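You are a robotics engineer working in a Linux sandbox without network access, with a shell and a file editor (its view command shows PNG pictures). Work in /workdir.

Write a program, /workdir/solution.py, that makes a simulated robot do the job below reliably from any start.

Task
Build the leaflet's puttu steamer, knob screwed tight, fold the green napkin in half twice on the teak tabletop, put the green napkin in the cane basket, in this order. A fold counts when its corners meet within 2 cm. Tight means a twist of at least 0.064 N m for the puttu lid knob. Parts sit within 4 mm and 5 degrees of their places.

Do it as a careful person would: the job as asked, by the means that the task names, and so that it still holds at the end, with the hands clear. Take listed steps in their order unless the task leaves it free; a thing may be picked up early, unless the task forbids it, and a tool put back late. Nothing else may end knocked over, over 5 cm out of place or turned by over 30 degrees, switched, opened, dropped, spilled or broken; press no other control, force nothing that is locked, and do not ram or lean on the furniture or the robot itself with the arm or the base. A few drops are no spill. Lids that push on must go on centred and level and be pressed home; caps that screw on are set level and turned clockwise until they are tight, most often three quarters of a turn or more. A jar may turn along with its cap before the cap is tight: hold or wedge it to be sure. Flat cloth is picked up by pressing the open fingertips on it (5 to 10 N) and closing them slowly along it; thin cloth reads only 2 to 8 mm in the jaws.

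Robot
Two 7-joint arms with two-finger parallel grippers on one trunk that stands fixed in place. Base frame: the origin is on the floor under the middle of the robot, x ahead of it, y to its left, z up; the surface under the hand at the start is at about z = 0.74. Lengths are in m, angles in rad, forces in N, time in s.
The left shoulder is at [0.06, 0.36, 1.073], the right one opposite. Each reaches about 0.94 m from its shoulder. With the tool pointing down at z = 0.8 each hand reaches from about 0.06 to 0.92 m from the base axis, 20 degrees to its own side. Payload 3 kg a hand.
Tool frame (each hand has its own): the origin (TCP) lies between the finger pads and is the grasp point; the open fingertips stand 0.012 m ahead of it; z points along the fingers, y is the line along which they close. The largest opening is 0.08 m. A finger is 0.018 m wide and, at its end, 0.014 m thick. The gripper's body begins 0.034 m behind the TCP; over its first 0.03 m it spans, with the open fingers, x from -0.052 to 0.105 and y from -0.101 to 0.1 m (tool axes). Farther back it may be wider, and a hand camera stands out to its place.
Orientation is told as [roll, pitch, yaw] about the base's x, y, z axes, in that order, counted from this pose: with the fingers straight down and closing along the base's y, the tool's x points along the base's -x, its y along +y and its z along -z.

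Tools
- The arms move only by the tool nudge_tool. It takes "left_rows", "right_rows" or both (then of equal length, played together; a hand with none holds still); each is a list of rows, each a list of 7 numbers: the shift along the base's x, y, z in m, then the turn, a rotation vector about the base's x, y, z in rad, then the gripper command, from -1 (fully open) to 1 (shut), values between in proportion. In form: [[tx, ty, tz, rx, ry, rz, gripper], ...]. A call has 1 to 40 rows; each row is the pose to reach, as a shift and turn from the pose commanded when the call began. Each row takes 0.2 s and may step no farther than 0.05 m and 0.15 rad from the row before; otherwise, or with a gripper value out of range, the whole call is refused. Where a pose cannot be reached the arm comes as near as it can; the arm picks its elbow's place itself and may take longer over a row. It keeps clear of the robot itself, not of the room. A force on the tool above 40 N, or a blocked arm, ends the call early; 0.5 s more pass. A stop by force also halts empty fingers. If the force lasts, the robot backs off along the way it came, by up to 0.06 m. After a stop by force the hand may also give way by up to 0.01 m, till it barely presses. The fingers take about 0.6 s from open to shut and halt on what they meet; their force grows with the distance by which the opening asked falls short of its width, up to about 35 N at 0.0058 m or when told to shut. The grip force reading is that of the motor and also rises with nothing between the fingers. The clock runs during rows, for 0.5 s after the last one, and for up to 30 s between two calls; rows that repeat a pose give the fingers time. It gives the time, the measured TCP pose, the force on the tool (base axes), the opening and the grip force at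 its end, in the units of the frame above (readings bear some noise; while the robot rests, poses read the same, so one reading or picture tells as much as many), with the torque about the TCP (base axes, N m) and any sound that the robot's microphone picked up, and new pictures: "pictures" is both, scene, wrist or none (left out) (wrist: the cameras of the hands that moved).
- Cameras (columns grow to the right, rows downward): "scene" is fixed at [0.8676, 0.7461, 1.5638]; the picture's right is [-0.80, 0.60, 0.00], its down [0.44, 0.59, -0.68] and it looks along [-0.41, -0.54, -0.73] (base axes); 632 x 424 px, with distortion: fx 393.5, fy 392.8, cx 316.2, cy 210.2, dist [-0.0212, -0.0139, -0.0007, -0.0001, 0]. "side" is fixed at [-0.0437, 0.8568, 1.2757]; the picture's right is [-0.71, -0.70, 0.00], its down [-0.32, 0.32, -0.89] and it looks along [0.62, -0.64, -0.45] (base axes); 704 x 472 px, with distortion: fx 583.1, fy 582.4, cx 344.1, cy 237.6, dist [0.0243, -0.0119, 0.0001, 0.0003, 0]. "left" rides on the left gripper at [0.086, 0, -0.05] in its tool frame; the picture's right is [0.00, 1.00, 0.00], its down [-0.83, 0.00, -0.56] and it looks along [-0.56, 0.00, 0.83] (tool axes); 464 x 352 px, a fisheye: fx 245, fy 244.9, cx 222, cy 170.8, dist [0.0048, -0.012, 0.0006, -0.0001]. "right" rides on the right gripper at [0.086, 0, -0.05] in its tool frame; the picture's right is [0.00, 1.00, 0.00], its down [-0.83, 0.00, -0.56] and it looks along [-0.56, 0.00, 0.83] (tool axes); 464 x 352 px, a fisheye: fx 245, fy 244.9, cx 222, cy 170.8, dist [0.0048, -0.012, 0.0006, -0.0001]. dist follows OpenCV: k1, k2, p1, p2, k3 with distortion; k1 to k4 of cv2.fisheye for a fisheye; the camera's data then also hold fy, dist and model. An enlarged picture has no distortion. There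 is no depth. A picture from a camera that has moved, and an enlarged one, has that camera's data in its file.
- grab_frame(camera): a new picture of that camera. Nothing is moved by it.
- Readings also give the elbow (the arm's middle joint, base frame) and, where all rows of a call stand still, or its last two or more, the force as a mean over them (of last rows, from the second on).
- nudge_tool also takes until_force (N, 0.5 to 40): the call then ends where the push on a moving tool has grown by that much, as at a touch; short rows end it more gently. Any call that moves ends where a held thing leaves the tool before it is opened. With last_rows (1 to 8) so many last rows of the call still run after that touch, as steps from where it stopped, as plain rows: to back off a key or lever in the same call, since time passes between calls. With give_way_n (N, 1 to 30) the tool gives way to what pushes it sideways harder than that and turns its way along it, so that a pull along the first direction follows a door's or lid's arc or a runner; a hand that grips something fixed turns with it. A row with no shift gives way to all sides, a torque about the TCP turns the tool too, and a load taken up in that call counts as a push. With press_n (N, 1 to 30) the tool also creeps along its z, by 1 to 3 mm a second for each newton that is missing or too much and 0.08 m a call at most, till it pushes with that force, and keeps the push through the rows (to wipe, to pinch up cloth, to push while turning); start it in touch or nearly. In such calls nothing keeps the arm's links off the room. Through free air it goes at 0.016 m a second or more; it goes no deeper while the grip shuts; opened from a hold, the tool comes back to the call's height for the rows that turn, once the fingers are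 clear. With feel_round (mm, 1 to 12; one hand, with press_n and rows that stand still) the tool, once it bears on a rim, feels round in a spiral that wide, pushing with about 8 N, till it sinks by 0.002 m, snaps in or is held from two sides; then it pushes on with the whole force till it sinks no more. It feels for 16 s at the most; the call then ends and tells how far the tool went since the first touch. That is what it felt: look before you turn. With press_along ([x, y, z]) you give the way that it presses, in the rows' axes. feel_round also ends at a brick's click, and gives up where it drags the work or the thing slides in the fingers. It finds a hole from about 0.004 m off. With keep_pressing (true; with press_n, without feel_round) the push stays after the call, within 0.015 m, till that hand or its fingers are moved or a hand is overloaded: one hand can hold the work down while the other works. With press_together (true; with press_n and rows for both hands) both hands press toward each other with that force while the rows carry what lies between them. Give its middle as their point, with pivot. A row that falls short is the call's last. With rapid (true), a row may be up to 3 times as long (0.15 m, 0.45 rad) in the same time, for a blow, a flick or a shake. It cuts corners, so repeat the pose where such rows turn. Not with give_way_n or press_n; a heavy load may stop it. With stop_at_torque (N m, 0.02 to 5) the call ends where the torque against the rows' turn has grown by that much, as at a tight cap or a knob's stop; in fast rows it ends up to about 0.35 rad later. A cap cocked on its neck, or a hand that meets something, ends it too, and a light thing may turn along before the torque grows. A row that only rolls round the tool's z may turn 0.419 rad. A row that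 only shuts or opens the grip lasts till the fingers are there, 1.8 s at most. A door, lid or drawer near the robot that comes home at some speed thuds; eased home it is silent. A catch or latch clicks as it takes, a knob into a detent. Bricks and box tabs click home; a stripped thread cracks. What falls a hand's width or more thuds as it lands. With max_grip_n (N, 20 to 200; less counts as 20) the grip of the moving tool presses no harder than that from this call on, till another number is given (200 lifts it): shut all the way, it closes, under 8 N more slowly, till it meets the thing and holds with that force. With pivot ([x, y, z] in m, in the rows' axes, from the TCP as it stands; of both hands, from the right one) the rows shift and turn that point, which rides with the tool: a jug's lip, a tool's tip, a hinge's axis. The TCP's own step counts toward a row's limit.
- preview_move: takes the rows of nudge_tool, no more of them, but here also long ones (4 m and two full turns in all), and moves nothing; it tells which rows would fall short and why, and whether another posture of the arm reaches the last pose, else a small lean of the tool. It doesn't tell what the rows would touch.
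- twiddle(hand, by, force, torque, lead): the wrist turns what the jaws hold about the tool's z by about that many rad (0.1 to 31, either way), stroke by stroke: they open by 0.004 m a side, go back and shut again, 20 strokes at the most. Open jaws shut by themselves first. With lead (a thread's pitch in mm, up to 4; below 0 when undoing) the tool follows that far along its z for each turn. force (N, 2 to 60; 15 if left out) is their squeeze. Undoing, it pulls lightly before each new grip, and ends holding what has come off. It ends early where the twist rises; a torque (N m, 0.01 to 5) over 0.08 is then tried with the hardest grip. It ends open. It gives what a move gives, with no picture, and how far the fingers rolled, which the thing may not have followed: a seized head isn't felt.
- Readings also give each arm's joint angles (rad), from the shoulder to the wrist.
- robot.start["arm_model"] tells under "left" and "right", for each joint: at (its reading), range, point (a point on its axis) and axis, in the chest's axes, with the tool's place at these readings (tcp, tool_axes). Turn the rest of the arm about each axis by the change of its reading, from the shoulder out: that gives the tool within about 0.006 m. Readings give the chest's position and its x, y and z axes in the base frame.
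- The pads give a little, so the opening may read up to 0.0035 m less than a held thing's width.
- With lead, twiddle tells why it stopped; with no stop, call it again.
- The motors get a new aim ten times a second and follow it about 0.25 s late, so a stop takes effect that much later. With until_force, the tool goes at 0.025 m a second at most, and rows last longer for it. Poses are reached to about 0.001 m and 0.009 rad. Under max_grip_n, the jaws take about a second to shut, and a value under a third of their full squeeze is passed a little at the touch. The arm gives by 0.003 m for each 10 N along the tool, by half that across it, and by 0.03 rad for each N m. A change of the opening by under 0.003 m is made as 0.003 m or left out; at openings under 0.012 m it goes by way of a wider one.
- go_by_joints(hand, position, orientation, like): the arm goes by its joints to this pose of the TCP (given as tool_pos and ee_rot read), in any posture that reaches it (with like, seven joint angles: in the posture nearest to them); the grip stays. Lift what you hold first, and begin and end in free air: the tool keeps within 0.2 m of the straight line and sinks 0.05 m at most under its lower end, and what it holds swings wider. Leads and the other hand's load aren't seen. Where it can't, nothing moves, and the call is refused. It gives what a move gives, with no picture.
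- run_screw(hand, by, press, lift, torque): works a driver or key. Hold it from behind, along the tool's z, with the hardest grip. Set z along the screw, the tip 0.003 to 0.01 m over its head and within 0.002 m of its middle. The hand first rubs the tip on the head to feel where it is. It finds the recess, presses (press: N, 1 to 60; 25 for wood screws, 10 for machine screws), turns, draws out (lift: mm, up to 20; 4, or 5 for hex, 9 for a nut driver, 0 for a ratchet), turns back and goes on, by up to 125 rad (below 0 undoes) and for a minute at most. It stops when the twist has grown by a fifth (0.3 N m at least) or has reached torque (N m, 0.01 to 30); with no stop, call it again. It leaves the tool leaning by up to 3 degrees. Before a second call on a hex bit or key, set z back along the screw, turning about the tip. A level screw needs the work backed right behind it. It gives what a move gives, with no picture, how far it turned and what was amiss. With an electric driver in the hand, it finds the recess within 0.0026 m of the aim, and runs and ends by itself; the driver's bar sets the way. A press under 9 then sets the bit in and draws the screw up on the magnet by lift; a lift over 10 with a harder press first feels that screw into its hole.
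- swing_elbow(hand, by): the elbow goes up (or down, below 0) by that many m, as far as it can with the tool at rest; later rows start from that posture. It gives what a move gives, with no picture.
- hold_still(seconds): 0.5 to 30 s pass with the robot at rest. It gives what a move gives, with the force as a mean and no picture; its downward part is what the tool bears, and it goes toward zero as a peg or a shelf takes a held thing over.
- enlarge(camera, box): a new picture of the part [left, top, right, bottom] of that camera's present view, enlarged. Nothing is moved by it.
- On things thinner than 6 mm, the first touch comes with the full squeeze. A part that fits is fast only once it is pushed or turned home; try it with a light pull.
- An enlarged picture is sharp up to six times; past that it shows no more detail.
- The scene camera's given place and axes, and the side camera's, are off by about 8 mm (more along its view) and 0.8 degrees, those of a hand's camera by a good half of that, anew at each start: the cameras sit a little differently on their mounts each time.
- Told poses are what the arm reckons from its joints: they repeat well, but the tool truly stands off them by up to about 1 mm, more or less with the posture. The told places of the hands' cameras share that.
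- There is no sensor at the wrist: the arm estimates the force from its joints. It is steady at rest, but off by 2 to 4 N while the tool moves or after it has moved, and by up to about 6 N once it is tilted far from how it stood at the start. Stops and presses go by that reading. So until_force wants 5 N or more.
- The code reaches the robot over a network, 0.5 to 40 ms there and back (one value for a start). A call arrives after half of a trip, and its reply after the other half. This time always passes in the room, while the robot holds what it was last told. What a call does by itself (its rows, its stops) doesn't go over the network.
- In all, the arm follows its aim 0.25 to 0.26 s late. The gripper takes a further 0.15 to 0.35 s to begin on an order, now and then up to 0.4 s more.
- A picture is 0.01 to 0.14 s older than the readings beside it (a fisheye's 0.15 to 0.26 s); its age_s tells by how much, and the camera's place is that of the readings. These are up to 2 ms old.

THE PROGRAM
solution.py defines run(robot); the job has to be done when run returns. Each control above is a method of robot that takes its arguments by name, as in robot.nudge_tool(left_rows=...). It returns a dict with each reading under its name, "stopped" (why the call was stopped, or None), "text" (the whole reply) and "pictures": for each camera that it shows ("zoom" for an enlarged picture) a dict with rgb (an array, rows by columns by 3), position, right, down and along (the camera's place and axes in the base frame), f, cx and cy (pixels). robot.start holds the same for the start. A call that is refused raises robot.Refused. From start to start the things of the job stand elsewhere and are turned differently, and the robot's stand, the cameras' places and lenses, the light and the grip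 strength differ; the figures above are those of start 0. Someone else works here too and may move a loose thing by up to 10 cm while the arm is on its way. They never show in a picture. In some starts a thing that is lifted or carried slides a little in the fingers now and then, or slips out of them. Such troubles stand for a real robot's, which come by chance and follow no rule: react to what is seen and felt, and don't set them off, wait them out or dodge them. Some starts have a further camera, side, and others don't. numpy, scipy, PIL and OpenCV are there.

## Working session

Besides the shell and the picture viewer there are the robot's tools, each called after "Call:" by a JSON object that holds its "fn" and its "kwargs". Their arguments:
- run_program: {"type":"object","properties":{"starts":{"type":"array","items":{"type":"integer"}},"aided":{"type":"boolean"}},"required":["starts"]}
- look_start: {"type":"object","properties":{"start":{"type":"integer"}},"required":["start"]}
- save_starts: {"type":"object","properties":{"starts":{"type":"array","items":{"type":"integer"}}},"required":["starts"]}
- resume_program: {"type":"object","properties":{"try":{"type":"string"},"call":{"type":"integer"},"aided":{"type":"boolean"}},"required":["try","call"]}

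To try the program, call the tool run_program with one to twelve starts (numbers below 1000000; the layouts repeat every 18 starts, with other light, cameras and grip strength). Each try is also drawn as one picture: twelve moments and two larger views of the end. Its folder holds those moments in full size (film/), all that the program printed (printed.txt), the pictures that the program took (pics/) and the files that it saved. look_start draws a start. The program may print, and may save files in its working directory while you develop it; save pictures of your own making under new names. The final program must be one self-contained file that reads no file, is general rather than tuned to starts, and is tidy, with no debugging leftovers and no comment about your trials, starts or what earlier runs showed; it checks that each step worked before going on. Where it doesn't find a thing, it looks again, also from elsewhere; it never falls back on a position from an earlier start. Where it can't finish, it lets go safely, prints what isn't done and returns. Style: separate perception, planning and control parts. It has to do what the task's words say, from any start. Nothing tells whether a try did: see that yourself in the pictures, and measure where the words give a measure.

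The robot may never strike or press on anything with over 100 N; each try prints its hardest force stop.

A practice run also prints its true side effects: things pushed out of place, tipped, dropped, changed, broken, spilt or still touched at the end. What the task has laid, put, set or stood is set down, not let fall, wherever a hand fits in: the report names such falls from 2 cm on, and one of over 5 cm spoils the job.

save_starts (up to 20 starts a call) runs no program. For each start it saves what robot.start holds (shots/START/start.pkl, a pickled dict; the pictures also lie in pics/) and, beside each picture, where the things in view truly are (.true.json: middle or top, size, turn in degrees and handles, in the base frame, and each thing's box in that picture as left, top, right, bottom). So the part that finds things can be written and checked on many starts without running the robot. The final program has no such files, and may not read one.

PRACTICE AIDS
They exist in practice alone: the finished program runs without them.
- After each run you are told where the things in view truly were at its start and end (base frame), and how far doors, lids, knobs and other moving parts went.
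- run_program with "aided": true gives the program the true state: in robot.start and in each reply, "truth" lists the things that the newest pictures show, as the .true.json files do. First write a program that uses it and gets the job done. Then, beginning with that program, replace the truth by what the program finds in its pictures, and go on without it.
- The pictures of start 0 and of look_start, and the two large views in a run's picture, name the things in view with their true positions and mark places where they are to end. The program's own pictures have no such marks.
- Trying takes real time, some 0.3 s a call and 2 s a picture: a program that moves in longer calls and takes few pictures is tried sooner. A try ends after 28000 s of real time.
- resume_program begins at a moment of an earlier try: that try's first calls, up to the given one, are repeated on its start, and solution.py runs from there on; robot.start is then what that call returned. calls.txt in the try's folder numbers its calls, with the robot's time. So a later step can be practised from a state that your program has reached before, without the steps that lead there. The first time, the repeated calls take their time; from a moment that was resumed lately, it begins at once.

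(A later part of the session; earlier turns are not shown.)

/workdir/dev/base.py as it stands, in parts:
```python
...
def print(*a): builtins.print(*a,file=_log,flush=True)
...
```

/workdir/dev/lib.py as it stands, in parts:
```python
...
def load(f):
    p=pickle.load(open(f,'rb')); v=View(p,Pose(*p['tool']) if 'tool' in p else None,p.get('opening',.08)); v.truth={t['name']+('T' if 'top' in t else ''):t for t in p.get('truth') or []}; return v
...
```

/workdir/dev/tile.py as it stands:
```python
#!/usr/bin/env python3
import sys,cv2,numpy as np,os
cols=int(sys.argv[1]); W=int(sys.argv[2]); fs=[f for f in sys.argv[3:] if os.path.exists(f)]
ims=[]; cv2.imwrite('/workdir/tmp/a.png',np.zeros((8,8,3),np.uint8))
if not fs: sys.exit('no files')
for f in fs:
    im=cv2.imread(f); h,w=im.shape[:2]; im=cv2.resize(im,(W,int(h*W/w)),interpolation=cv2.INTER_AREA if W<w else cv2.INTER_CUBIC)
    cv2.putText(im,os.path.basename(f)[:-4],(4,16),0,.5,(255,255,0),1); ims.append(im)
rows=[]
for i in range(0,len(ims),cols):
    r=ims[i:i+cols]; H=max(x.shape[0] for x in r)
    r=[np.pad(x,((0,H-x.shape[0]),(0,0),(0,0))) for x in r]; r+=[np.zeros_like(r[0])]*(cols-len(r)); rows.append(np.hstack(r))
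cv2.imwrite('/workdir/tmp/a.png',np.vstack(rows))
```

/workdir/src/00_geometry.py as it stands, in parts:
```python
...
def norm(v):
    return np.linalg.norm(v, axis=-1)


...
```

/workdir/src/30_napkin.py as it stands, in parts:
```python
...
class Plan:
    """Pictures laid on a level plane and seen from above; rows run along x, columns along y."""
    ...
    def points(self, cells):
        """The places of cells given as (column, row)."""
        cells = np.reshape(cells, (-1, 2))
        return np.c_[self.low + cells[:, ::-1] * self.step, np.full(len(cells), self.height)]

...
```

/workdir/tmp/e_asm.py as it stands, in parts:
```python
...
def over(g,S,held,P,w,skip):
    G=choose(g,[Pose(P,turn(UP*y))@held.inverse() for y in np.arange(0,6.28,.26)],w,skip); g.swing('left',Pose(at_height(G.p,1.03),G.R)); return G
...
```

Call:
{"fn": "run_program", "kwargs": {"starts": [19,20,21,22,26,28,30,31,32,33,35,23], "aided": true}}

```text
start 19: the program ran to its end; ended at 15 s after 10 calls; force stops 0; side effects: none; picture: runs/027_start19/film.png
truly, at the start (base frame, m): puttu pot middle [0.554, 0.429, 0.799], turned -33.0 degrees; steam nozzle middle [0.418, 0.459, 0.772], turned 89.0 degrees; sieve disc middle [0.722, 0.517, 0.761], turned 92.0 degrees; puttu cup lid middle [0.609, 0.65, 0.77], turned -153.0 degrees; puttu cup middle [0.465, 0.613, 0.781], turned 179.0 degrees; puttu lid knob middle [0.409, 0.549, 0.759], turned 89.0 degrees; green napkin middle [0.589, 0.264, 0.764], its own corners [[0.602, 0.25, 0.742], [0.609, 0.36, 0.741], [0.546, 0.336, 0.743], [0.598, 0.119, 0.747]], 18% lying open; teak tabletop top [0.735, 0.203, 0.74], turned -90.0 degrees; cane basket top [0.511, -0.165, 0.745], turned -77.0 degrees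; yellow prep board middle [0.544, 0.537, 0.745], turned -91.0 degrees; cane basket middle [0.511, -0.165, 0.757], turned -77.0 degrees
truly, at the end (base frame, m): puttu pot middle [0.554, 0.429, 0.799], turned -33.0 degrees; steam nozzle middle [0.418, 0.459, 0.772], turned 89.0 degrees; sieve disc middle [0.722, 0.517, 0.761], turned 92.0 degrees; puttu cup lid middle [0.609, 0.65, 0.77], turned -153.0 degrees; puttu cup middle [0.465, 0.613, 0.781], turned 179.0 degrees; puttu lid knob middle [0.409, 0.549, 0.759], turned 89.0 degrees; green napkin middle [0.589, 0.264, 0.764], its own corners [[0.602, 0.25, 0.742], [0.609, 0.36, 0.741], [0.546, 0.336, 0.743], [0.598, 0.119, 0.747]], 18% lying open; teak tabletop top [0.735, 0.203, 0.74], turned -90.0 degrees; cane basket top [0.511, -0.165, 0.745], turned -77.0 degrees; yellow prep board middle [0.544, 0.537, 0.745], turned -91.0 degrees; cane basket middle [0.511, -0.165, 0.757], turned -77.0 degrees

start 20: the program ran to its end; ended at 15 s after 10 calls; force stops 0; side effects: none; picture: runs/027_start20/film.png
truly, at the start (base frame, m): puttu pot middle [0.541, 0.332, 0.799], turned -93.0 degrees; steam nozzle middle [0.411, 0.259, 0.77], turned -131.0 degrees; sieve disc middle [0.662, 0.271, 0.764], turned -3.0 degrees; puttu cup lid middle [0.65, 0.476, 0.77], turned -144.0 degrees; puttu cup middle [0.468, 0.471, 0.781], turned 177.0 degrees; puttu lid knob middle [0.695, 0.349, 0.759], turned 121.0 degrees; green napkin middle [0.605, 0.083, 0.763], its own corners [[0.636, 0.076, 0.74], [0.596, 0.179, 0.741], [0.554, 0.149, 0.754], [0.68, -0.015, 0.743]], 20% lying open; teak tabletop top [0.735, 0.053, 0.74], turned -90.0 degrees; cane basket top [0.551, -0.253, 0.745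], turned -101.0 degrees; yellow prep board middle [0.544, 0.392, 0.745], turned -93.0 degrees; cane basket middle [0.551, -0.253, 0.757], turned -101.0 degrees
truly, at the end (base frame, m): puttu pot middle [0.541, 0.332, 0.799], turned -93.0 degrees; steam nozzle middle [0.411, 0.259, 0.77], turned -131.0 degrees; sieve disc middle [0.662, 0.271, 0.764], turned -3.0 degrees; puttu cup lid middle [0.65, 0.476, 0.77], turned -144.0 degrees; puttu cup middle [0.468, 0.471, 0.781], turned 177.0 degrees; puttu lid knob middle [0.695, 0.349, 0.759], turned 121.0 degrees; green napkin middle [0.605, 0.083, 0.763], its own corners [[0.636, 0.076, 0.74], [0.596, 0.179, 0.741], [0.554, 0.149, 0.754], [0.68, -0.015, 0.743]], 20% lying open; teak tabletop top [0.735, 0.053, 0.74], turned -90.0 degrees; cane basket top [0.551, -0.253, 0.745], turned -101.0 degrees; yellow prep board middle [0.544, 0.392, 0.745], turned -93.0 degrees; cane basket middle [0.551, -0.253, 0.757], turned -101.0 degrees

start 21: the program ran to its end; ended at 15 s after 10 calls; force stops 0; side effects: none; picture: runs/027_start21/film.png
truly, at the start (base frame, m): puttu pot middle [0.482, 0.341, 0.799], turned -89.0 degrees; steam nozzle middle [0.348, 0.291, 0.772], turned -76.0 degrees; sieve disc middle [0.623, 0.361, 0.764], turned 5.0 degrees; puttu cup lid middle [0.543, 0.541, 0.768], turned 137.0 degrees; puttu cup middle [0.367, 0.497, 0.781], turned 173.0 degrees; puttu lid knob middle [0.387, 0.388, 0.759], turned 102.0 degrees; green napkin middle [0.569, 0.015, 0.762], its own corners [[0.592, 0.004, 0.741], [0.597, 0.109, 0.741], [0.552, 0.096, 0.742], [0.497, -0.103, 0.741]], 22% lying open; teak tabletop top [0.685, 0.053, 0.74], turned -90.0 degrees; cane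 basket top [0.53, -0.283, 0.745], turned -84.0 degrees; yellow prep board middle [0.481, 0.401, 0.745], turned -89.0 degrees; cane basket middle [0.53, -0.283, 0.757], turned -84.0 degrees
truly, at the end (base frame, m): puttu pot middle [0.482, 0.341, 0.799], turned -89.0 degrees; steam nozzle middle [0.348, 0.291, 0.772], turned -76.0 degrees; sieve disc middle [0.623, 0.361, 0.764], turned 5.0 degrees; puttu cup lid middle [0.543, 0.541, 0.768], turned 137.0 degrees; puttu cup middle [0.367, 0.497, 0.781], turned 173.0 degrees; puttu lid knob middle [0.387, 0.388, 0.759], turned 102.0 degrees; green napkin middle [0.569, 0.015, 0.762], its own corners [[0.592, 0.004, 0.741], [0.597, 0.109, 0.741], [0.552, 0.096, 0.742], [0.497, -0.103, 0.741]], 22% lying open; teak tabletop top [0.685, 0.053, 0.74], turned -90.0 degrees; cane basket top [0.53, -0.283, 0.745], turned -84.0 degrees; yellow prep board middle [0.481, 0.401, 0.745], turned -89.0 degrees; cane basket middle [0.53, -0.283, 0.757], turned -84.0 degrees

start 22: the program ran to its end; ended at 15 s after 10 calls; force stops 0; side effects: none; picture: runs/027_start22/film.png
truly, at the start (base frame, m): puttu pot middle [0.436, 0.377, 0.799], turned -89.0 degrees; steam nozzle middle [0.293, 0.362, 0.772], turned -133.0 degrees; sieve disc middle [0.595, 0.319, 0.764], turned 137.0 degrees; puttu cup lid middle [0.579, 0.486, 0.77], turned -108.0 degrees; puttu cup middle [0.362, 0.573, 0.781], turned 54.0 degrees; puttu lid knob middle [0.3, 0.446, 0.759], turned 91.0 degrees; green napkin middle [0.431, 0.057, 0.762], its own corners [[0.456, 0.057, 0.741], [0.423, 0.158, 0.741], [0.382, 0.112, 0.771], [0.447, -0.089, 0.741]], 23% lying open; teak tabletop top [0.635, 0.103, 0.74],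 turned -90.0 degrees; cane basket top [0.417, -0.27, 0.745], turned -77.0 degrees; yellow prep board middle [0.435, 0.437, 0.745], turned -89.0 degrees; cane basket middle [0.417, -0.27, 0.757], turned -77.0 degrees
truly, at the end (base frame, m): puttu pot middle [0.436, 0.377, 0.799], turned -89.0 degrees; steam nozzle middle [0.293, 0.362, 0.772], turned -133.0 degrees; sieve disc middle [0.595, 0.319, 0.764], turned 137.0 degrees; puttu cup lid middle [0.579, 0.486, 0.77], turned -108.0 degrees; puttu cup middle [0.362, 0.573, 0.781], turned 54.0 degrees; puttu lid knob middle [0.3, 0.446, 0.759], turned 91.0 degrees; green napkin middle [0.431, 0.057, 0.762], its own corners [[0.456, 0.057, 0.741], [0.423, 0.158, 0.741], [0.382, 0.112, 0.771], [0.447, -0.089, 0.741]], 23% lying open; teak tabletop top [0.635, 0.103, 0.74], turned -90.0 degrees; cane basket top [0.417, -0.27, 0.745], turned -77.0 degrees; yellow prep board middle [0.435, 0.437, 0.745], turned -89.0 degrees; cane basket middle [0.417, -0.27, 0.757], turned -77.0 degrees

start 26: the program ran to its end; ended at 17 s after 10 calls; force stops 0; side effects: none; picture: runs/027_start26/film.png
truly, at the start (base frame, m): puttu pot middle [0.539, 0.408, 0.799], turned 170.0 degrees; steam nozzle middle [0.406, 0.358, 0.77], turned -66.0 degrees; sieve disc middle [0.698, 0.37, 0.764], turned -85.0 degrees; puttu cup lid middle [0.602, 0.603, 0.77], turned 164.0 degrees; puttu cup middle [0.448, 0.68, 0.764], turned 42.0 degrees; puttu lid knob middle [0.757, 0.571, 0.749], turned 129.0 degrees; green napkin middle [0.622, 0.183, 0.762], its own corners [[0.646, 0.171, 0.741], [0.645, 0.279, 0.741], [0.575, 0.255, 0.759], [0.611, 0.043, 0.741]], 21% lying open; teak tabletop top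 [0.735, 0.153, 0.74], turned -90.0 degrees; cane basket top [0.519, -0.169, 0.745], turned -86.0 degrees; yellow prep board middle [0.535, 0.496, 0.745], turned -91.0 degrees; cane basket middle [0.519, -0.169, 0.757], turned -86.0 degrees
truly, at the end (base frame, m): puttu pot middle [0.539, 0.408, 0.799], turned 170.0 degrees; steam nozzle middle [0.406, 0.358, 0.77], turned -66.0 degrees; sieve disc middle [0.698, 0.37, 0.764], turned -85.0 degrees; puttu cup lid middle [0.602, 0.603, 0.77], turned 164.0 degrees; puttu cup middle [0.448, 0.68, 0.764], turned 42.0 degrees; puttu lid knob middle [0.757, 0.571, 0.749], turned 129.0 degrees; green napkin middle [0.622, 0.183, 0.762], its own corners [[0.646, 0.171, 0.741], [0.645, 0.279, 0.741], [0.575, 0.255, 0.759], [0.611, 0.043, 0.741]], 21% lying open; teak tabletop top [0.735, 0.153, 0.74], turned -90.0 degrees; cane basket top [0.519, -0.169, 0.745], turned -86.0 degrees; yellow prep board middle [0.535, 0.496, 0.745], turned -91.0 degrees; cane basket middle [0.519, -0.169, 0.757], turned -86.0 degrees

start 28: the program ran to its end; ended at 16 s after 10 calls; force stops 0; side effects: none; picture: runs/027_start28/film.png
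truly, at the start (base frame, m): puttu pot middle [0.513, 0.425, 0.797], turned 69.0 degrees; steam nozzle middle [0.353, 0.476, 0.772], turned 92.0 degrees; sieve disc middle [0.64, 0.482, 0.764], turned 108.0 degrees; puttu cup lid middle [0.557, 0.639, 0.77], turned 67.0 degrees; puttu cup middle [0.414, 0.642, 0.781], turned -179.0 degrees; puttu lid knob middle [0.36, 0.577, 0.759], turned 91.0 degrees; green napkin middle [0.558, 0.179, 0.764], its own corners [[0.585, 0.186, 0.74], [0.536, 0.279, 0.741], [0.504, 0.239, 0.763], [0.581, 0.06, 0.749]], 18% lying open; teak tabletop top [0.685, 0.203, 0.74], turned -90.0 degrees; cane basket top [0.444, -0.136, 0.745], turned -98.0 degrees; cane basket middle [0.444, -0.136, 0.757], turned -98.0 degrees; yellow prep board middle [0.495, 0.568, 0.745], turned -89.0 degrees
truly, at the end (base frame, m): puttu pot middle [0.513, 0.425, 0.797], turned 69.0 degrees; steam nozzle middle [0.353, 0.476, 0.772], turned 92.0 degrees; sieve disc middle [0.64, 0.482, 0.764], turned 108.0 degrees; puttu cup lid middle [0.557, 0.639, 0.77], turned 67.0 degrees; puttu cup middle [0.414, 0.642, 0.781], turned -179.0 degrees; puttu lid knob middle [0.36, 0.577, 0.759], turned 91.0 degrees; green napkin middle [0.558, 0.179, 0.764], its own corners [[0.585, 0.186, 0.74], [0.536, 0.279, 0.741], [0.504, 0.239, 0.763], [0.581, 0.06, 0.749]], 18% lying open; teak tabletop top [0.685, 0.203, 0.74], turned -90.0 degrees; cane basket top [0.444, -0.136, 0.745], turned -98.0 degrees; yellow prep board middle [0.495, 0.568, 0.745], turned -89.0 degrees; cane basket middle [0.444, -0.136, 0.757], turned -98.0 degrees

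start 30: the program ran to its end; ended at 15 s after 10 calls; force stops 0; side effects: none; picture: runs/027_start30/film.png
truly, at the start (base frame, m): puttu pot middle [0.471, 0.278, 0.799], turned 174.0 degrees; steam nozzle middle [0.28, 0.29, 0.772], turned -165.0 degrees; sieve disc middle [0.613, 0.263, 0.761], turned -156.0 degrees; puttu cup lid middle [0.592, 0.365, 0.77], turned -89.0 degrees; puttu cup middle [0.4, 0.495, 0.781], turned -113.0 degrees; puttu lid knob middle [0.264, 0.491, 0.754], turned 38.0 degrees; green napkin middle [0.526, 0.031, 0.764], its own corners [[0.553, 0.036, 0.741], [0.48, 0.116, 0.745], [0.478, 0.102, 0.751], [0.563, -0.119, 0.741]], 23% lying open; teak tabletop top [0.635, 0.053, 0.74], turned -90.0 degrees; cane basket top [0.431, -0.327, 0.745], turned -90.0 degrees; yellow prep board middle [0.445, 0.402, 0.745], turned -90.0 degrees; cane basket middle [0.431, -0.327, 0.757], turned -90.0 degrees; puttu steamer leaflet middle [0.805, 0.445, 0.873], turned -81.0 degrees
truly, at the end (base frame, m): puttu pot middle [0.471, 0.278, 0.799], turned 174.0 degrees; steam nozzle middle [0.28, 0.29, 0.772], turned -165.0 degrees; sieve disc middle [0.613, 0.263, 0.761], turned -156.0 degrees; puttu cup lid middle [0.592, 0.365, 0.77], turned -89.0 degrees; puttu cup middle [0.4, 0.495, 0.781], turned -113.0 degrees; puttu lid knob middle [0.264, 0.491, 0.754], turned 38.0 degrees; green napkin middle [0.526, 0.031, 0.764], its own corners [[0.553, 0.036, 0.741], [0.48, 0.116, 0.745], [0.478, 0.102, 0.751], [0.563, -0.119, 0.741]], 23% lying open; teak tabletop top [0.635, 0.053, 0.74], turned -90.0 degrees; cane basket top [0.431, -0.327, 0.745], turned -90.0 degrees; yellow prep board middle [0.445,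 0.402, 0.745], turned -90.0 degrees; cane basket middle [0.431, -0.327, 0.757], turned -90.0 degrees

start 31: the program ran to its end; ended at 15 s after 10 calls; force stops 0; side effects: none; picture: runs/027_start31/film.png
truly, at the start (base frame, m): puttu pot middle [0.502, 0.342, 0.799], turned 16.0 degrees; steam nozzle middle [0.346, 0.318, 0.772], turned -47.0 degrees; sieve disc middle [0.624, 0.39, 0.764], turned -156.0 degrees; puttu cup lid middle [0.618, 0.549, 0.77], turned -38.0 degrees; puttu cup middle [0.325, 0.561, 0.781], turned 98.0 degrees; puttu lid knob middle [0.395, 0.593, 0.752], turned 5.0 degrees; green napkin middle [0.551, 0.118, 0.766], its own corners [[0.583, 0.115, 0.741], [0.551, 0.223, 0.741], [0.504, 0.175, 0.768], [0.573, -0.034, 0.746]], 19% lying open; teak tabletop top [0.685, 0.103, 0.74], turned -90.0 degrees; cane basket top [0.469, -0.217, 0.745], turned -103.0 degrees; yellow prep board middle [0.496, 0.442, 0.745], turned -88.0 degrees; cane basket middle [0.469, -0.217, 0.757], turned -103.0 degrees; puttu steamer leaflet middle [0.851, 0.48, 0.873], turned -106.0 degrees
truly, at the end (base frame, m): puttu pot middle [0.502, 0.342, 0.799], turned 16.0 degrees; steam nozzle middle [0.346, 0.318, 0.772], turned -47.0 degrees; sieve disc middle [0.624, 0.39, 0.764], turned -156.0 degrees; puttu cup lid middle [0.618, 0.549, 0.77], turned -38.0 degrees; puttu cup middle [0.325, 0.561, 0.781], turned 98.0 degrees; puttu lid knob middle [0.395, 0.593, 0.752], turned 5.0 degrees; green napkin middle [0.551, 0.118, 0.766], its own corners [[0.583, 0.115, 0.741], [0.551, 0.223, 0.741], [0.504, 0.175, 0.768], [0.573, -0.034, 0.746]], 19% lying open; teak tabletop top [0.685, 0.103, 0.74], turned -90.0 degrees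; cane basket top [0.469, -0.217, 0.745], turned -103.0 degrees; yellow prep board middle [0.496, 0.442, 0.745], turned -88.0 degrees; cane basket middle [0.469, -0.217, 0.757], turned -103.0 degrees

start 32: the program ran to its end; ended at 16 s after 10 calls; force stops 0; side effects: none; picture: runs/027_start32/film.png
truly, at the start (base frame, m): puttu pot middle [0.531, 0.443, 0.799], turned -88.0 degrees; steam nozzle middle [0.378, 0.429, 0.77], turned 105.0 degrees; sieve disc middle [0.683, 0.508, 0.764], turned 0.0 degrees; puttu cup lid middle [0.671, 0.64, 0.77], turned -57.0 degrees; puttu cup middle [0.52, 0.69, 0.781], turned 167.0 degrees; puttu lid knob middle [0.488, 0.551, 0.759], turned -145.0 degrees; green napkin middle [0.555, 0.138, 0.765], its own corners [[0.577, 0.116, 0.741], [0.575, 0.222, 0.741], [0.521, 0.215, 0.743], [0.493, -0.001, 0.741]], 18% lying open; teak tabletop top [0.735, 0.203, 0.74], turned -90.0 degrees; cane basket top [0.591, -0.152, 0.745], turned -89.0 degrees; yellow prep board middle [0.536, 0.564, 0.745], turned -92.0 degrees; cane basket middle [0.591, -0.152, 0.757], turned -89.0 degrees
truly, at the end (base frame, m): puttu pot middle [0.531, 0.443, 0.799], turned -88.0 degrees; steam nozzle middle [0.378, 0.429, 0.77], turned 105.0 degrees; sieve disc middle [0.683, 0.508, 0.764], turned 0.0 degrees; puttu cup lid middle [0.671, 0.64, 0.77], turned -57.0 degrees; puttu cup middle [0.52, 0.69, 0.781], turned 167.0 degrees; puttu lid knob middle [0.488, 0.551, 0.759], turned -145.0 degrees; green napkin middle [0.555, 0.138, 0.765], its own corners [[0.577, 0.116, 0.741], [0.575, 0.222, 0.741], [0.521, 0.215, 0.743], [0.493, -0.001, 0.741]], 18% lying open; teak tabletop top [0.735, 0.203, 0.74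], turned -90.0 degrees; cane basket top [0.591, -0.152, 0.745], turned -89.0 degrees; yellow prep board middle [0.536, 0.564, 0.745], turned -92.0 degrees; cane basket middle [0.591, -0.152, 0.757], turned -89.0 degrees

start 33: the program ran to its end; ended at 15 s after 10 calls; force stops 0; side effects: none; picture: runs/027_start33/film.png
truly, at the start (base frame, m): puttu pot middle [0.472, 0.388, 0.799], turned 10.0 degrees; steam nozzle middle [0.31, 0.431, 0.772], turned -10.0 degrees; sieve disc middle [0.597, 0.576, 0.764], turned 146.0 degrees; puttu cup lid middle [0.499, 0.593, 0.77], turned 10.0 degrees; puttu cup middle [0.282, 0.604, 0.781], turned 26.0 degrees; puttu lid knob middle [0.519, 0.509, 0.759], turned 87.0 degrees; green napkin middle [0.551, 0.16, 0.759], its own corners [[0.571, 0.157, 0.741], [0.549, 0.264, 0.741], [0.488, 0.208, 0.754], [0.574, 0.016, 0.741]], 23% lying open; teak tabletop top [0.635, 0.153, 0.74], turned -90.0 degrees; cane basket top [0.441, -0.157, 0.745], turned -58.0 degrees; yellow prep board middle [0.445, 0.507, 0.745], turned -80.0 degrees; cane basket middle [0.441, -0.157, 0.757], turned -58.0 degrees
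truly, at the end (base frame, m): puttu pot middle [0.472, 0.388, 0.799], turned 10.0 degrees; steam nozzle middle [0.31, 0.431, 0.772], turned -10.0 degrees; sieve disc middle [0.597, 0.576, 0.764], turned 146.0 degrees; puttu cup lid middle [0.499, 0.593, 0.77], turned 10.0 degrees; puttu cup middle [0.282, 0.604, 0.781], turned 26.0 degrees; puttu lid knob middle [0.519, 0.509, 0.759], turned 87.0 degrees; green napkin middle [0.551, 0.16, 0.759], its own corners [[0.571, 0.157, 0.741], [0.549, 0.264, 0.741], [0.488, 0.208, 0.754], [0.574, 0.016, 0.741]], 23% lying open; teak tabletop top [0.635, 0.153, 0.74], turned -90.0 degrees; cane basket top [0.441, -0.157, 0.745], turned -58.0 degrees; yellow prep board middle [0.445, 0.507, 0.745], turned -80.0 degrees; cane basket middle [0.441, -0.157, 0.757], turned -58.0 degrees

start 35: the program ran to its end; ended at 15 s after 10 calls; force stops 0; side effects: none; picture: runs/027_start35/film.png
truly, at the start (base frame, m): puttu pot middle [0.486, 0.387, 0.799], turned 114.0 degrees; steam nozzle middle [0.317, 0.36, 0.769], turned 177.0 degrees; sieve disc middle [0.602, 0.468, 0.764], turned 158.0 degrees; puttu cup lid middle [0.555, 0.597, 0.77], turned 130.0 degrees; puttu cup middle [0.392, 0.681, 0.764], turned 27.0 degrees; puttu lid knob middle [0.281, 0.462, 0.759], turned -101.0 degrees; green napkin middle [0.512, 0.13, 0.758], its own corners [[0.518, 0.119, 0.744], [0.53, 0.22, 0.741], [0.464, 0.174, 0.745], [0.554, -0.022, 0.741]], 26% lying open; teak tabletop top [0.635, 0.153, 0.74], turned -90.0 degrees; cane basket top [0.415, -0.217, 0.745], turned -89.0 degrees; yellow prep board middle [0.445, 0.502, 0.745], turned -90.0 degrees; cane basket middle [0.415, -0.217, 0.757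], turned -89.0 degrees; puttu steamer leaflet middle [0.757, 0.584, 0.873], turned -87.0 degrees
truly, at the end (base frame, m): puttu pot middle [0.486, 0.387, 0.799], turned 114.0 degrees; steam nozzle middle [0.317, 0.36, 0.769], turned 177.0 degrees; sieve disc middle [0.602, 0.468, 0.764], turned 158.0 degrees; puttu cup lid middle [0.555, 0.597, 0.77], turned 130.0 degrees; puttu cup middle [0.392, 0.681, 0.764], turned 27.0 degrees; puttu lid knob middle [0.281, 0.462, 0.759], turned -101.0 degrees; green napkin middle [0.512, 0.13, 0.758], its own corners [[0.518, 0.119, 0.744], [0.53, 0.22, 0.741], [0.464, 0.174, 0.745], [0.554, -0.022, 0.741]], 26% lying open; teak tabletop top [0.635, 0.153, 0.74], turned -90.0 degrees; cane basket top [0.415, -0.217, 0.745], turned -89.0 degrees; yellow prep board middle [0.445, 0.502, 0.745], turned -90.0 degrees; cane basket middle [0.415, -0.217, 0.757], turned -89.0 degrees

start 23: the program ran to its end; ended at 15 s after 10 calls; force stops 0; side effects: none; picture: runs/027_start23/film.png
truly, at the start (base frame, m): puttu pot middle [0.574, 0.43, 0.799], turned 26.0 degrees; steam nozzle middle [0.416, 0.428, 0.772], turned 41.0 degrees; sieve disc middle [0.715, 0.513, 0.764], turned -10.0 degrees; puttu cup lid middle [0.68, 0.638, 0.77], turned -54.0 degrees; puttu cup middle [0.506, 0.624, 0.781], turned 25.0 degrees; puttu lid knob middle [0.445, 0.526, 0.759], turned 91.0 degrees; green napkin middle [0.624, 0.117, 0.765], its own corners [[0.627, 0.113, 0.741], [0.631, 0.212, 0.741], [0.575, 0.182, 0.768], [0.641, -0.019, 0.797]], 18% lying open; teak tabletop top [0.785, 0.153, 0.74], turned -90.0 degrees; cane basket top [0.651, -0.132, 0.745], turned -107.0 degrees; yellow prep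 board middle [0.58, 0.518, 0.745], turned -89.0 degrees; cane basket middle [0.651, -0.132, 0.757], turned -107.0 degrees
truly, at the end (base frame, m): puttu pot middle [0.574, 0.43, 0.799], turned 26.0 degrees; steam nozzle middle [0.416, 0.428, 0.772], turned 41.0 degrees; sieve disc middle [0.715, 0.513, 0.764], turned -10.0 degrees; puttu cup lid middle [0.68, 0.638, 0.77], turned -54.0 degrees; puttu cup middle [0.506, 0.624, 0.781], turned 25.0 degrees; puttu lid knob middle [0.445, 0.526, 0.759], turned 91.0 degrees; green napkin middle [0.624, 0.117, 0.765], its own corners [[0.627, 0.113, 0.741], [0.631, 0.212, 0.741], [0.575, 0.182, 0.768], [0.641, -0.019, 0.797]], 18% lying open; teak tabletop top [0.785, 0.153, 0.74], turned -90.0 degrees; cane basket top [0.651, -0.132, 0.745], turned -107.0 degrees; yellow prep board middle [0.58, 0.518, 0.745], turned -89.0 degrees
```

```bash
cd /workdir
ls runs/027_start26; grep -h Error runs/027_*/log.txt; python3 -c "
import cv2
for n in ('over','overz','s0'): print(cv2.imread('runs/027_start26/%s.png'%n).shape)"; dev/tile.py 4 470 runs/027_start26/{over,s0,s1,s2}.png runs/027_start23/{over,s0,s1,s2}.png runs/027_start30/{over,s0,s1,s2}.png
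```

```text
calls.txt
film
film.png
log.txt
over.pkl
over.png
overz.pkl
overz.png
pics
printed.txt
s0.pkl
s0.png
s1.pkl
s1.png
s2.pkl
s2.png
solution.py
(352, 464, 3)
(464, 464, 3)
(464, 464, 3)
```

View /workdir/tmp/a.png

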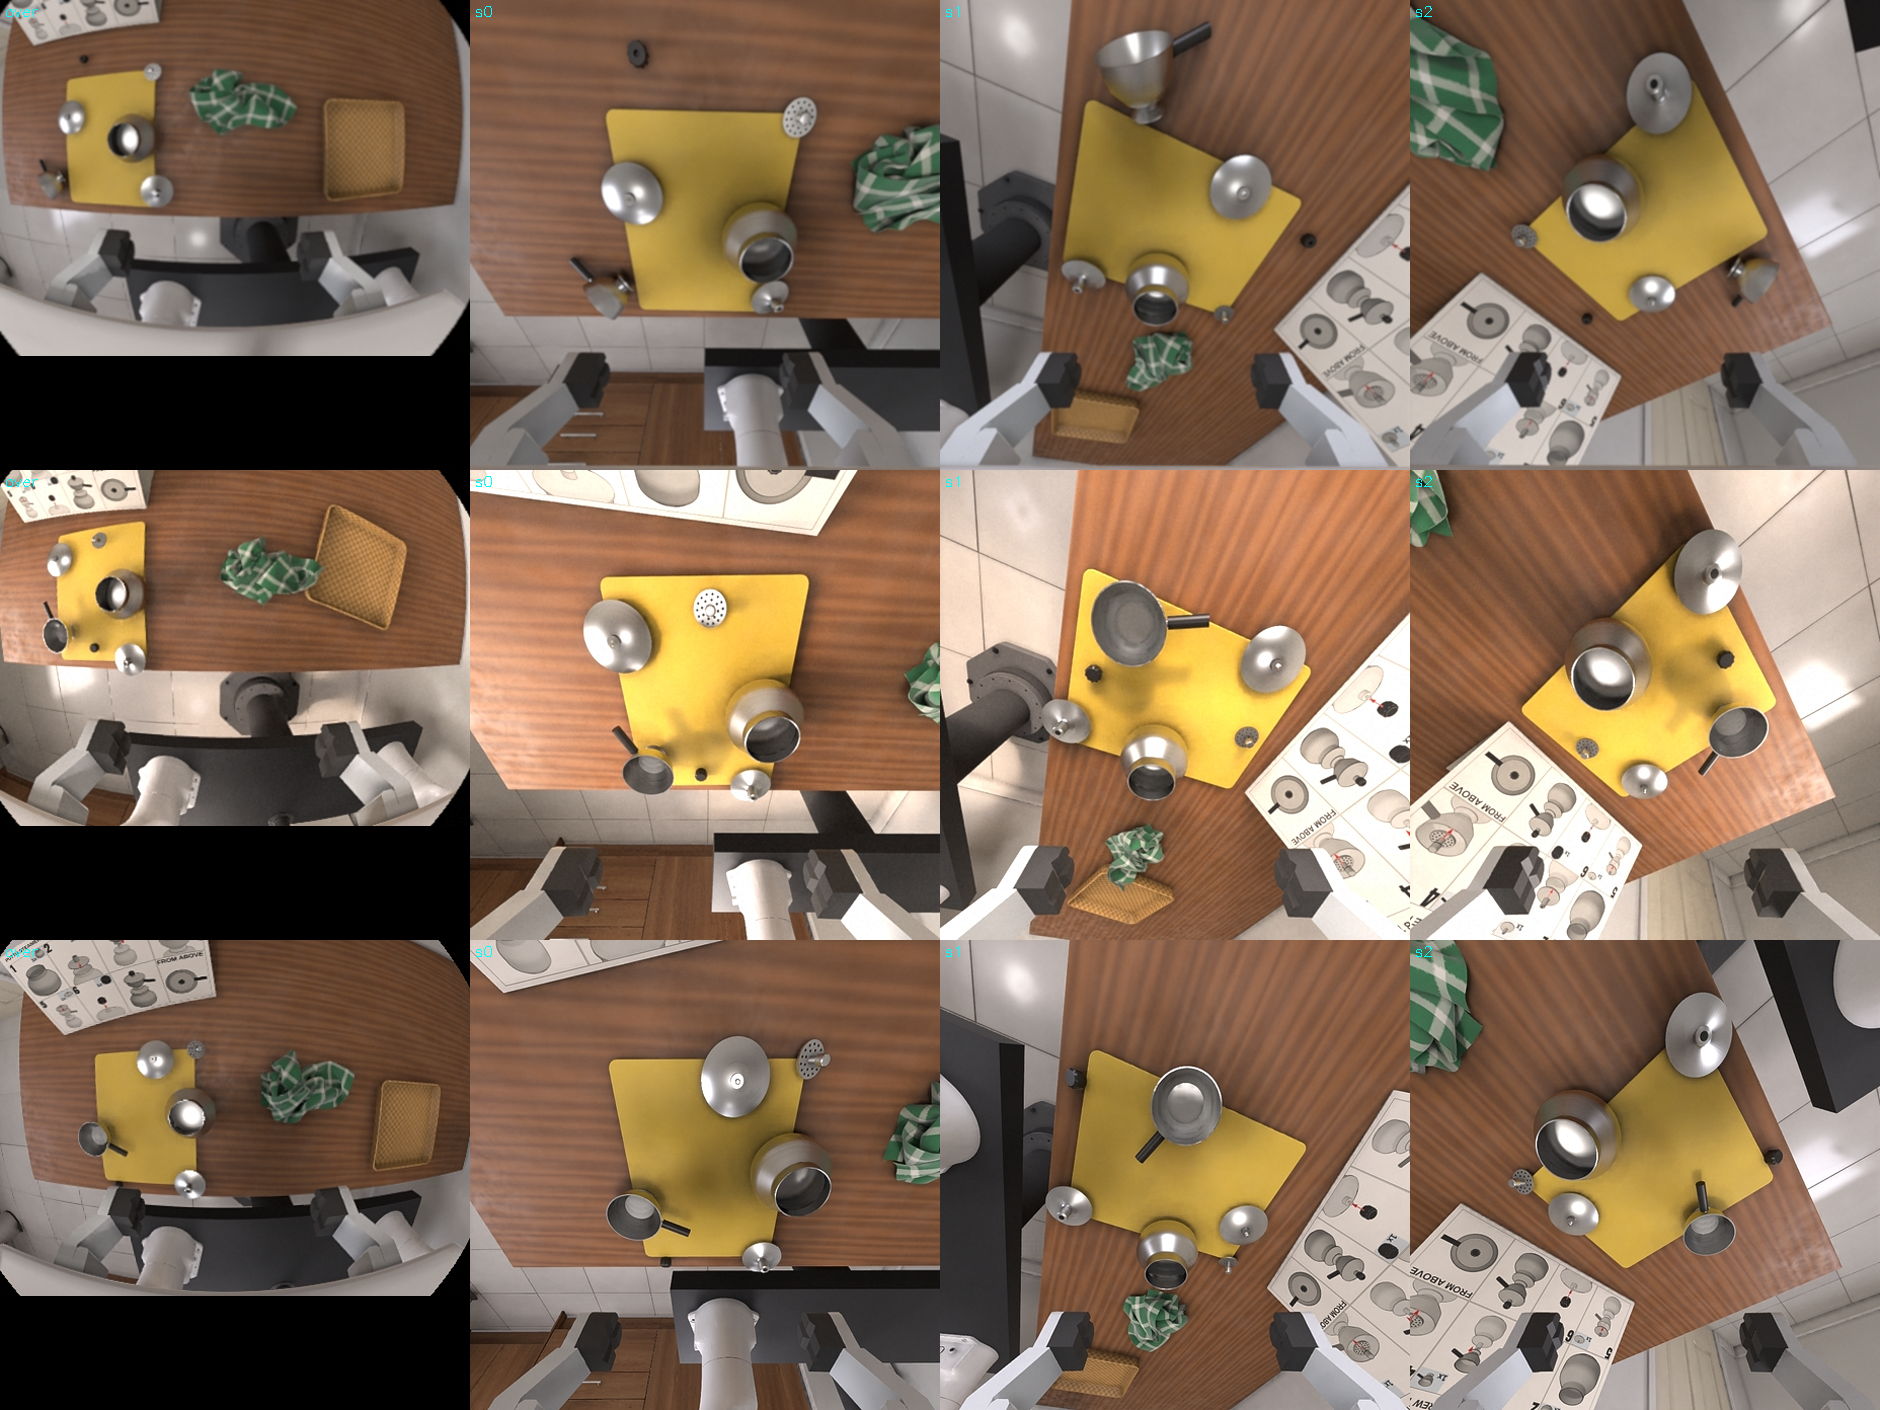

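```bash
cd /workdir && cat > dev/t_col.py <<'E'
exec(open('/workdir/dev/lib.py').read())
ims=[]
for d in sorted(glob.glob('runs/027_*')):
    v=load(d+'/over.pkl'); T=v.truth; X0=T['teak tabletopT']['top'][0]-.39
    P=Plan([v],(.1,-.7),(1.0,1.0),.745,.002); G=P.points(np.stack(np.meshgrid(np.arange(P.seen.shape[1]),np.arange(P.seen.shape[0])),-1)).reshape(*P.seen.shape,3)
    B=np.array(T['yellow prep board']['centre']); K=np.array(T['cane basketT']['top']); N=np.array(T['green napkin']['centre'])
    def st(m): 
        m=m&P.seen; return ' '.join('%5.2f %5.2f %5.2f'%tuple(np.percentile(a[m],[10,50,90]))+' ;' for a in (P.redness,P.blueness))+'%3d'%np.median(P.rgb[m][:,1])
    print(d[-2:],'tab',st((G[...,0]>X0+.42)&(G[...,0]<X0+.6)&(np.abs(G[...,1])<.15)),'|brd',st(norm(G-B-[.04,.03,0])<.035),'|bsk',st(norm(G-K)<.09),'|nap',st(norm(G-N)<.04))
    ims.append(cv2.resize(np.hstack([P.rgb[:,:,::-1].astype(np.uint8),np.dstack([np.clip(128+P.redness*200,0,255),np.clip(255+P.blueness*170,0,255),np.clip(128+P.redness*200,0,255)]).astype(np.uint8)]),None,fx=.55,fy=.55,interpolation=cv2.INTER_AREA))
cv2.imwrite('tmp/a.png',np.vstack([np.hstack(ims[i:i+2]) for i in range(0,8,2)]))
E
python3 dev/t_col.py
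```

```text
19 tab  0.37  0.39  0.40 ; -0.41 -0.38 -0.34 ; 72 |brd  0.18  0.19  0.19 ; -0.75 -0.73 -0.69 ;168 |bsk  0.27  0.28  0.29 ; -0.53 -0.50 -0.48 ;119 |nap -0.42 -0.15 -0.05 ; -0.32 -0.19 -0.13 ;105
20 tab  0.41  0.43  0.45 ; -0.47 -0.44 -0.41 ; 64 |brd  0.13  0.25  0.25 ; -0.84 -0.80 -0.19 ;129 |bsk  0.33  0.34  0.35 ; -0.59 -0.57 -0.54 ;103 |nap -0.30 -0.13 -0.04 ; -0.34 -0.26 -0.20 ;101
21 tab  0.37  0.40  0.42 ; -0.39 -0.34 -0.29 ; 65 |brd  0.18  0.19  0.20 ; -0.69 -0.66 -0.59 ;148 |bsk  0.29  0.31  0.32 ; -0.50 -0.48 -0.45 ; 95 |nap -0.34 -0.18 -0.06 ; -0.24 -0.16 -0.08 ; 94
22 tab  0.38  0.40  0.42 ; -0.41 -0.37 -0.33 ; 75 |brd  0.19  0.20  0.20 ; -0.70 -0.68 -0.66 ;178 |bsk  0.28  0.30  0.31 ; -0.54 -0.51 -0.48 ;118 |nap -0.39 -0.18 -0.03 ; -0.35 -0.25 -0.16 ; 71
23 tab  0.39  0.41  0.43 ; -0.43 -0.39 -0.36 ; 84 |brd  0.15  0.17  0.19 ; -0.80 -0.78 -0.71 ;215 |bsk  0.30  0.31  0.33 ; -0.54 -0.51 -0.48 ;122 |nap -0.43 -0.19 -0.05 ; -0.35 -0.24 -0.16 ;111
26 tab  0.36  0.38  0.39 ; -0.38 -0.35 -0.32 ; 67 |brd  0.18  0.18  0.18 ; -0.73 -0.71 -0.69 ;157 |bsk  0.27  0.28  0.29 ; -0.49 -0.47 -0.45 ;105 |nap -0.43 -0.20 -0.09 ; -0.29 -0.19 -0.12 ; 92
28 tab  0.36  0.37  0.39 ; -0.37 -0.34 -0.31 ; 60 |brd  0.03  0.17  0.19 ; -0.73 -0.69 -0.04 ;136 |bsk  0.27  0.28  0.29 ; -0.48 -0.46 -0.44 ; 89 |nap -0.41 -0.16 -0.07 ; -0.27 -0.15 -0.10 ; 79
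30 tab  0.36  0.38  0.40 ; -0.38 -0.34 -0.30 ; 70 |brd  0.20  0.20  0.20 ; -0.77 -0.76 -0.73 ;149 |bsk  0.29  0.30  0.31 ; -0.51 -0.48 -0.46 ;100 |nap -0.46 -0.20 -0.08 ; -0.32 -0.19 -0.13 ; 79
31 tab  0.39  0.41  0.44 ; -0.44 -0.40 -0.36 ; 52 |brd  0.21  0.21  0.21 ; -0.78 -0.77 -0.75 ;132 |bsk  0.31  0.32  0.33 ; -0.55 -0.52 -0.50 ; 84 |nap -0.40 -0.13 -0.03 ; -0.35 -0.22 -0.16 ; 70
32 tab  0.36  0.38  0.40 ; -0.41 -0.37 -0.33 ; 57 |brd  0.20  0.21  0.21 ; -0.84 -0.80 -0.77 ;115 |bsk  0.27  0.28  0.30 ; -0.52 -0.49 -0.46 ; 88 |nap -0.37 -0.16 -0.07 ; -0.27 -0.17 -0.12 ; 83
33 tab  0.31  0.34  0.36 ; -0.37 -0.32 -0.28 ; 70 |brd  0.11  0.15  0.16 ; -0.72 -0.68 -0.38 ;152 |bsk  0.23  0.25  0.26 ; -0.49 -0.46 -0.43 ;101 |nap -0.49 -0.23 -0.11 ; -0.29 -0.17 -0.11 ; 95
35 tab  0.41  0.44  0.46 ; -0.51 -0.46 -0.41 ; 65 |brd  0.24  0.24  0.24 ; -0.89 -0.87 -0.85 ;143 |bsk  0.33  0.34  0.36 ; -0.63 -0.59 -0.56 ;100 |nap -0.25 -0.09 -0.01 ; -0.35 -0.26 -0.21 ; 70
```

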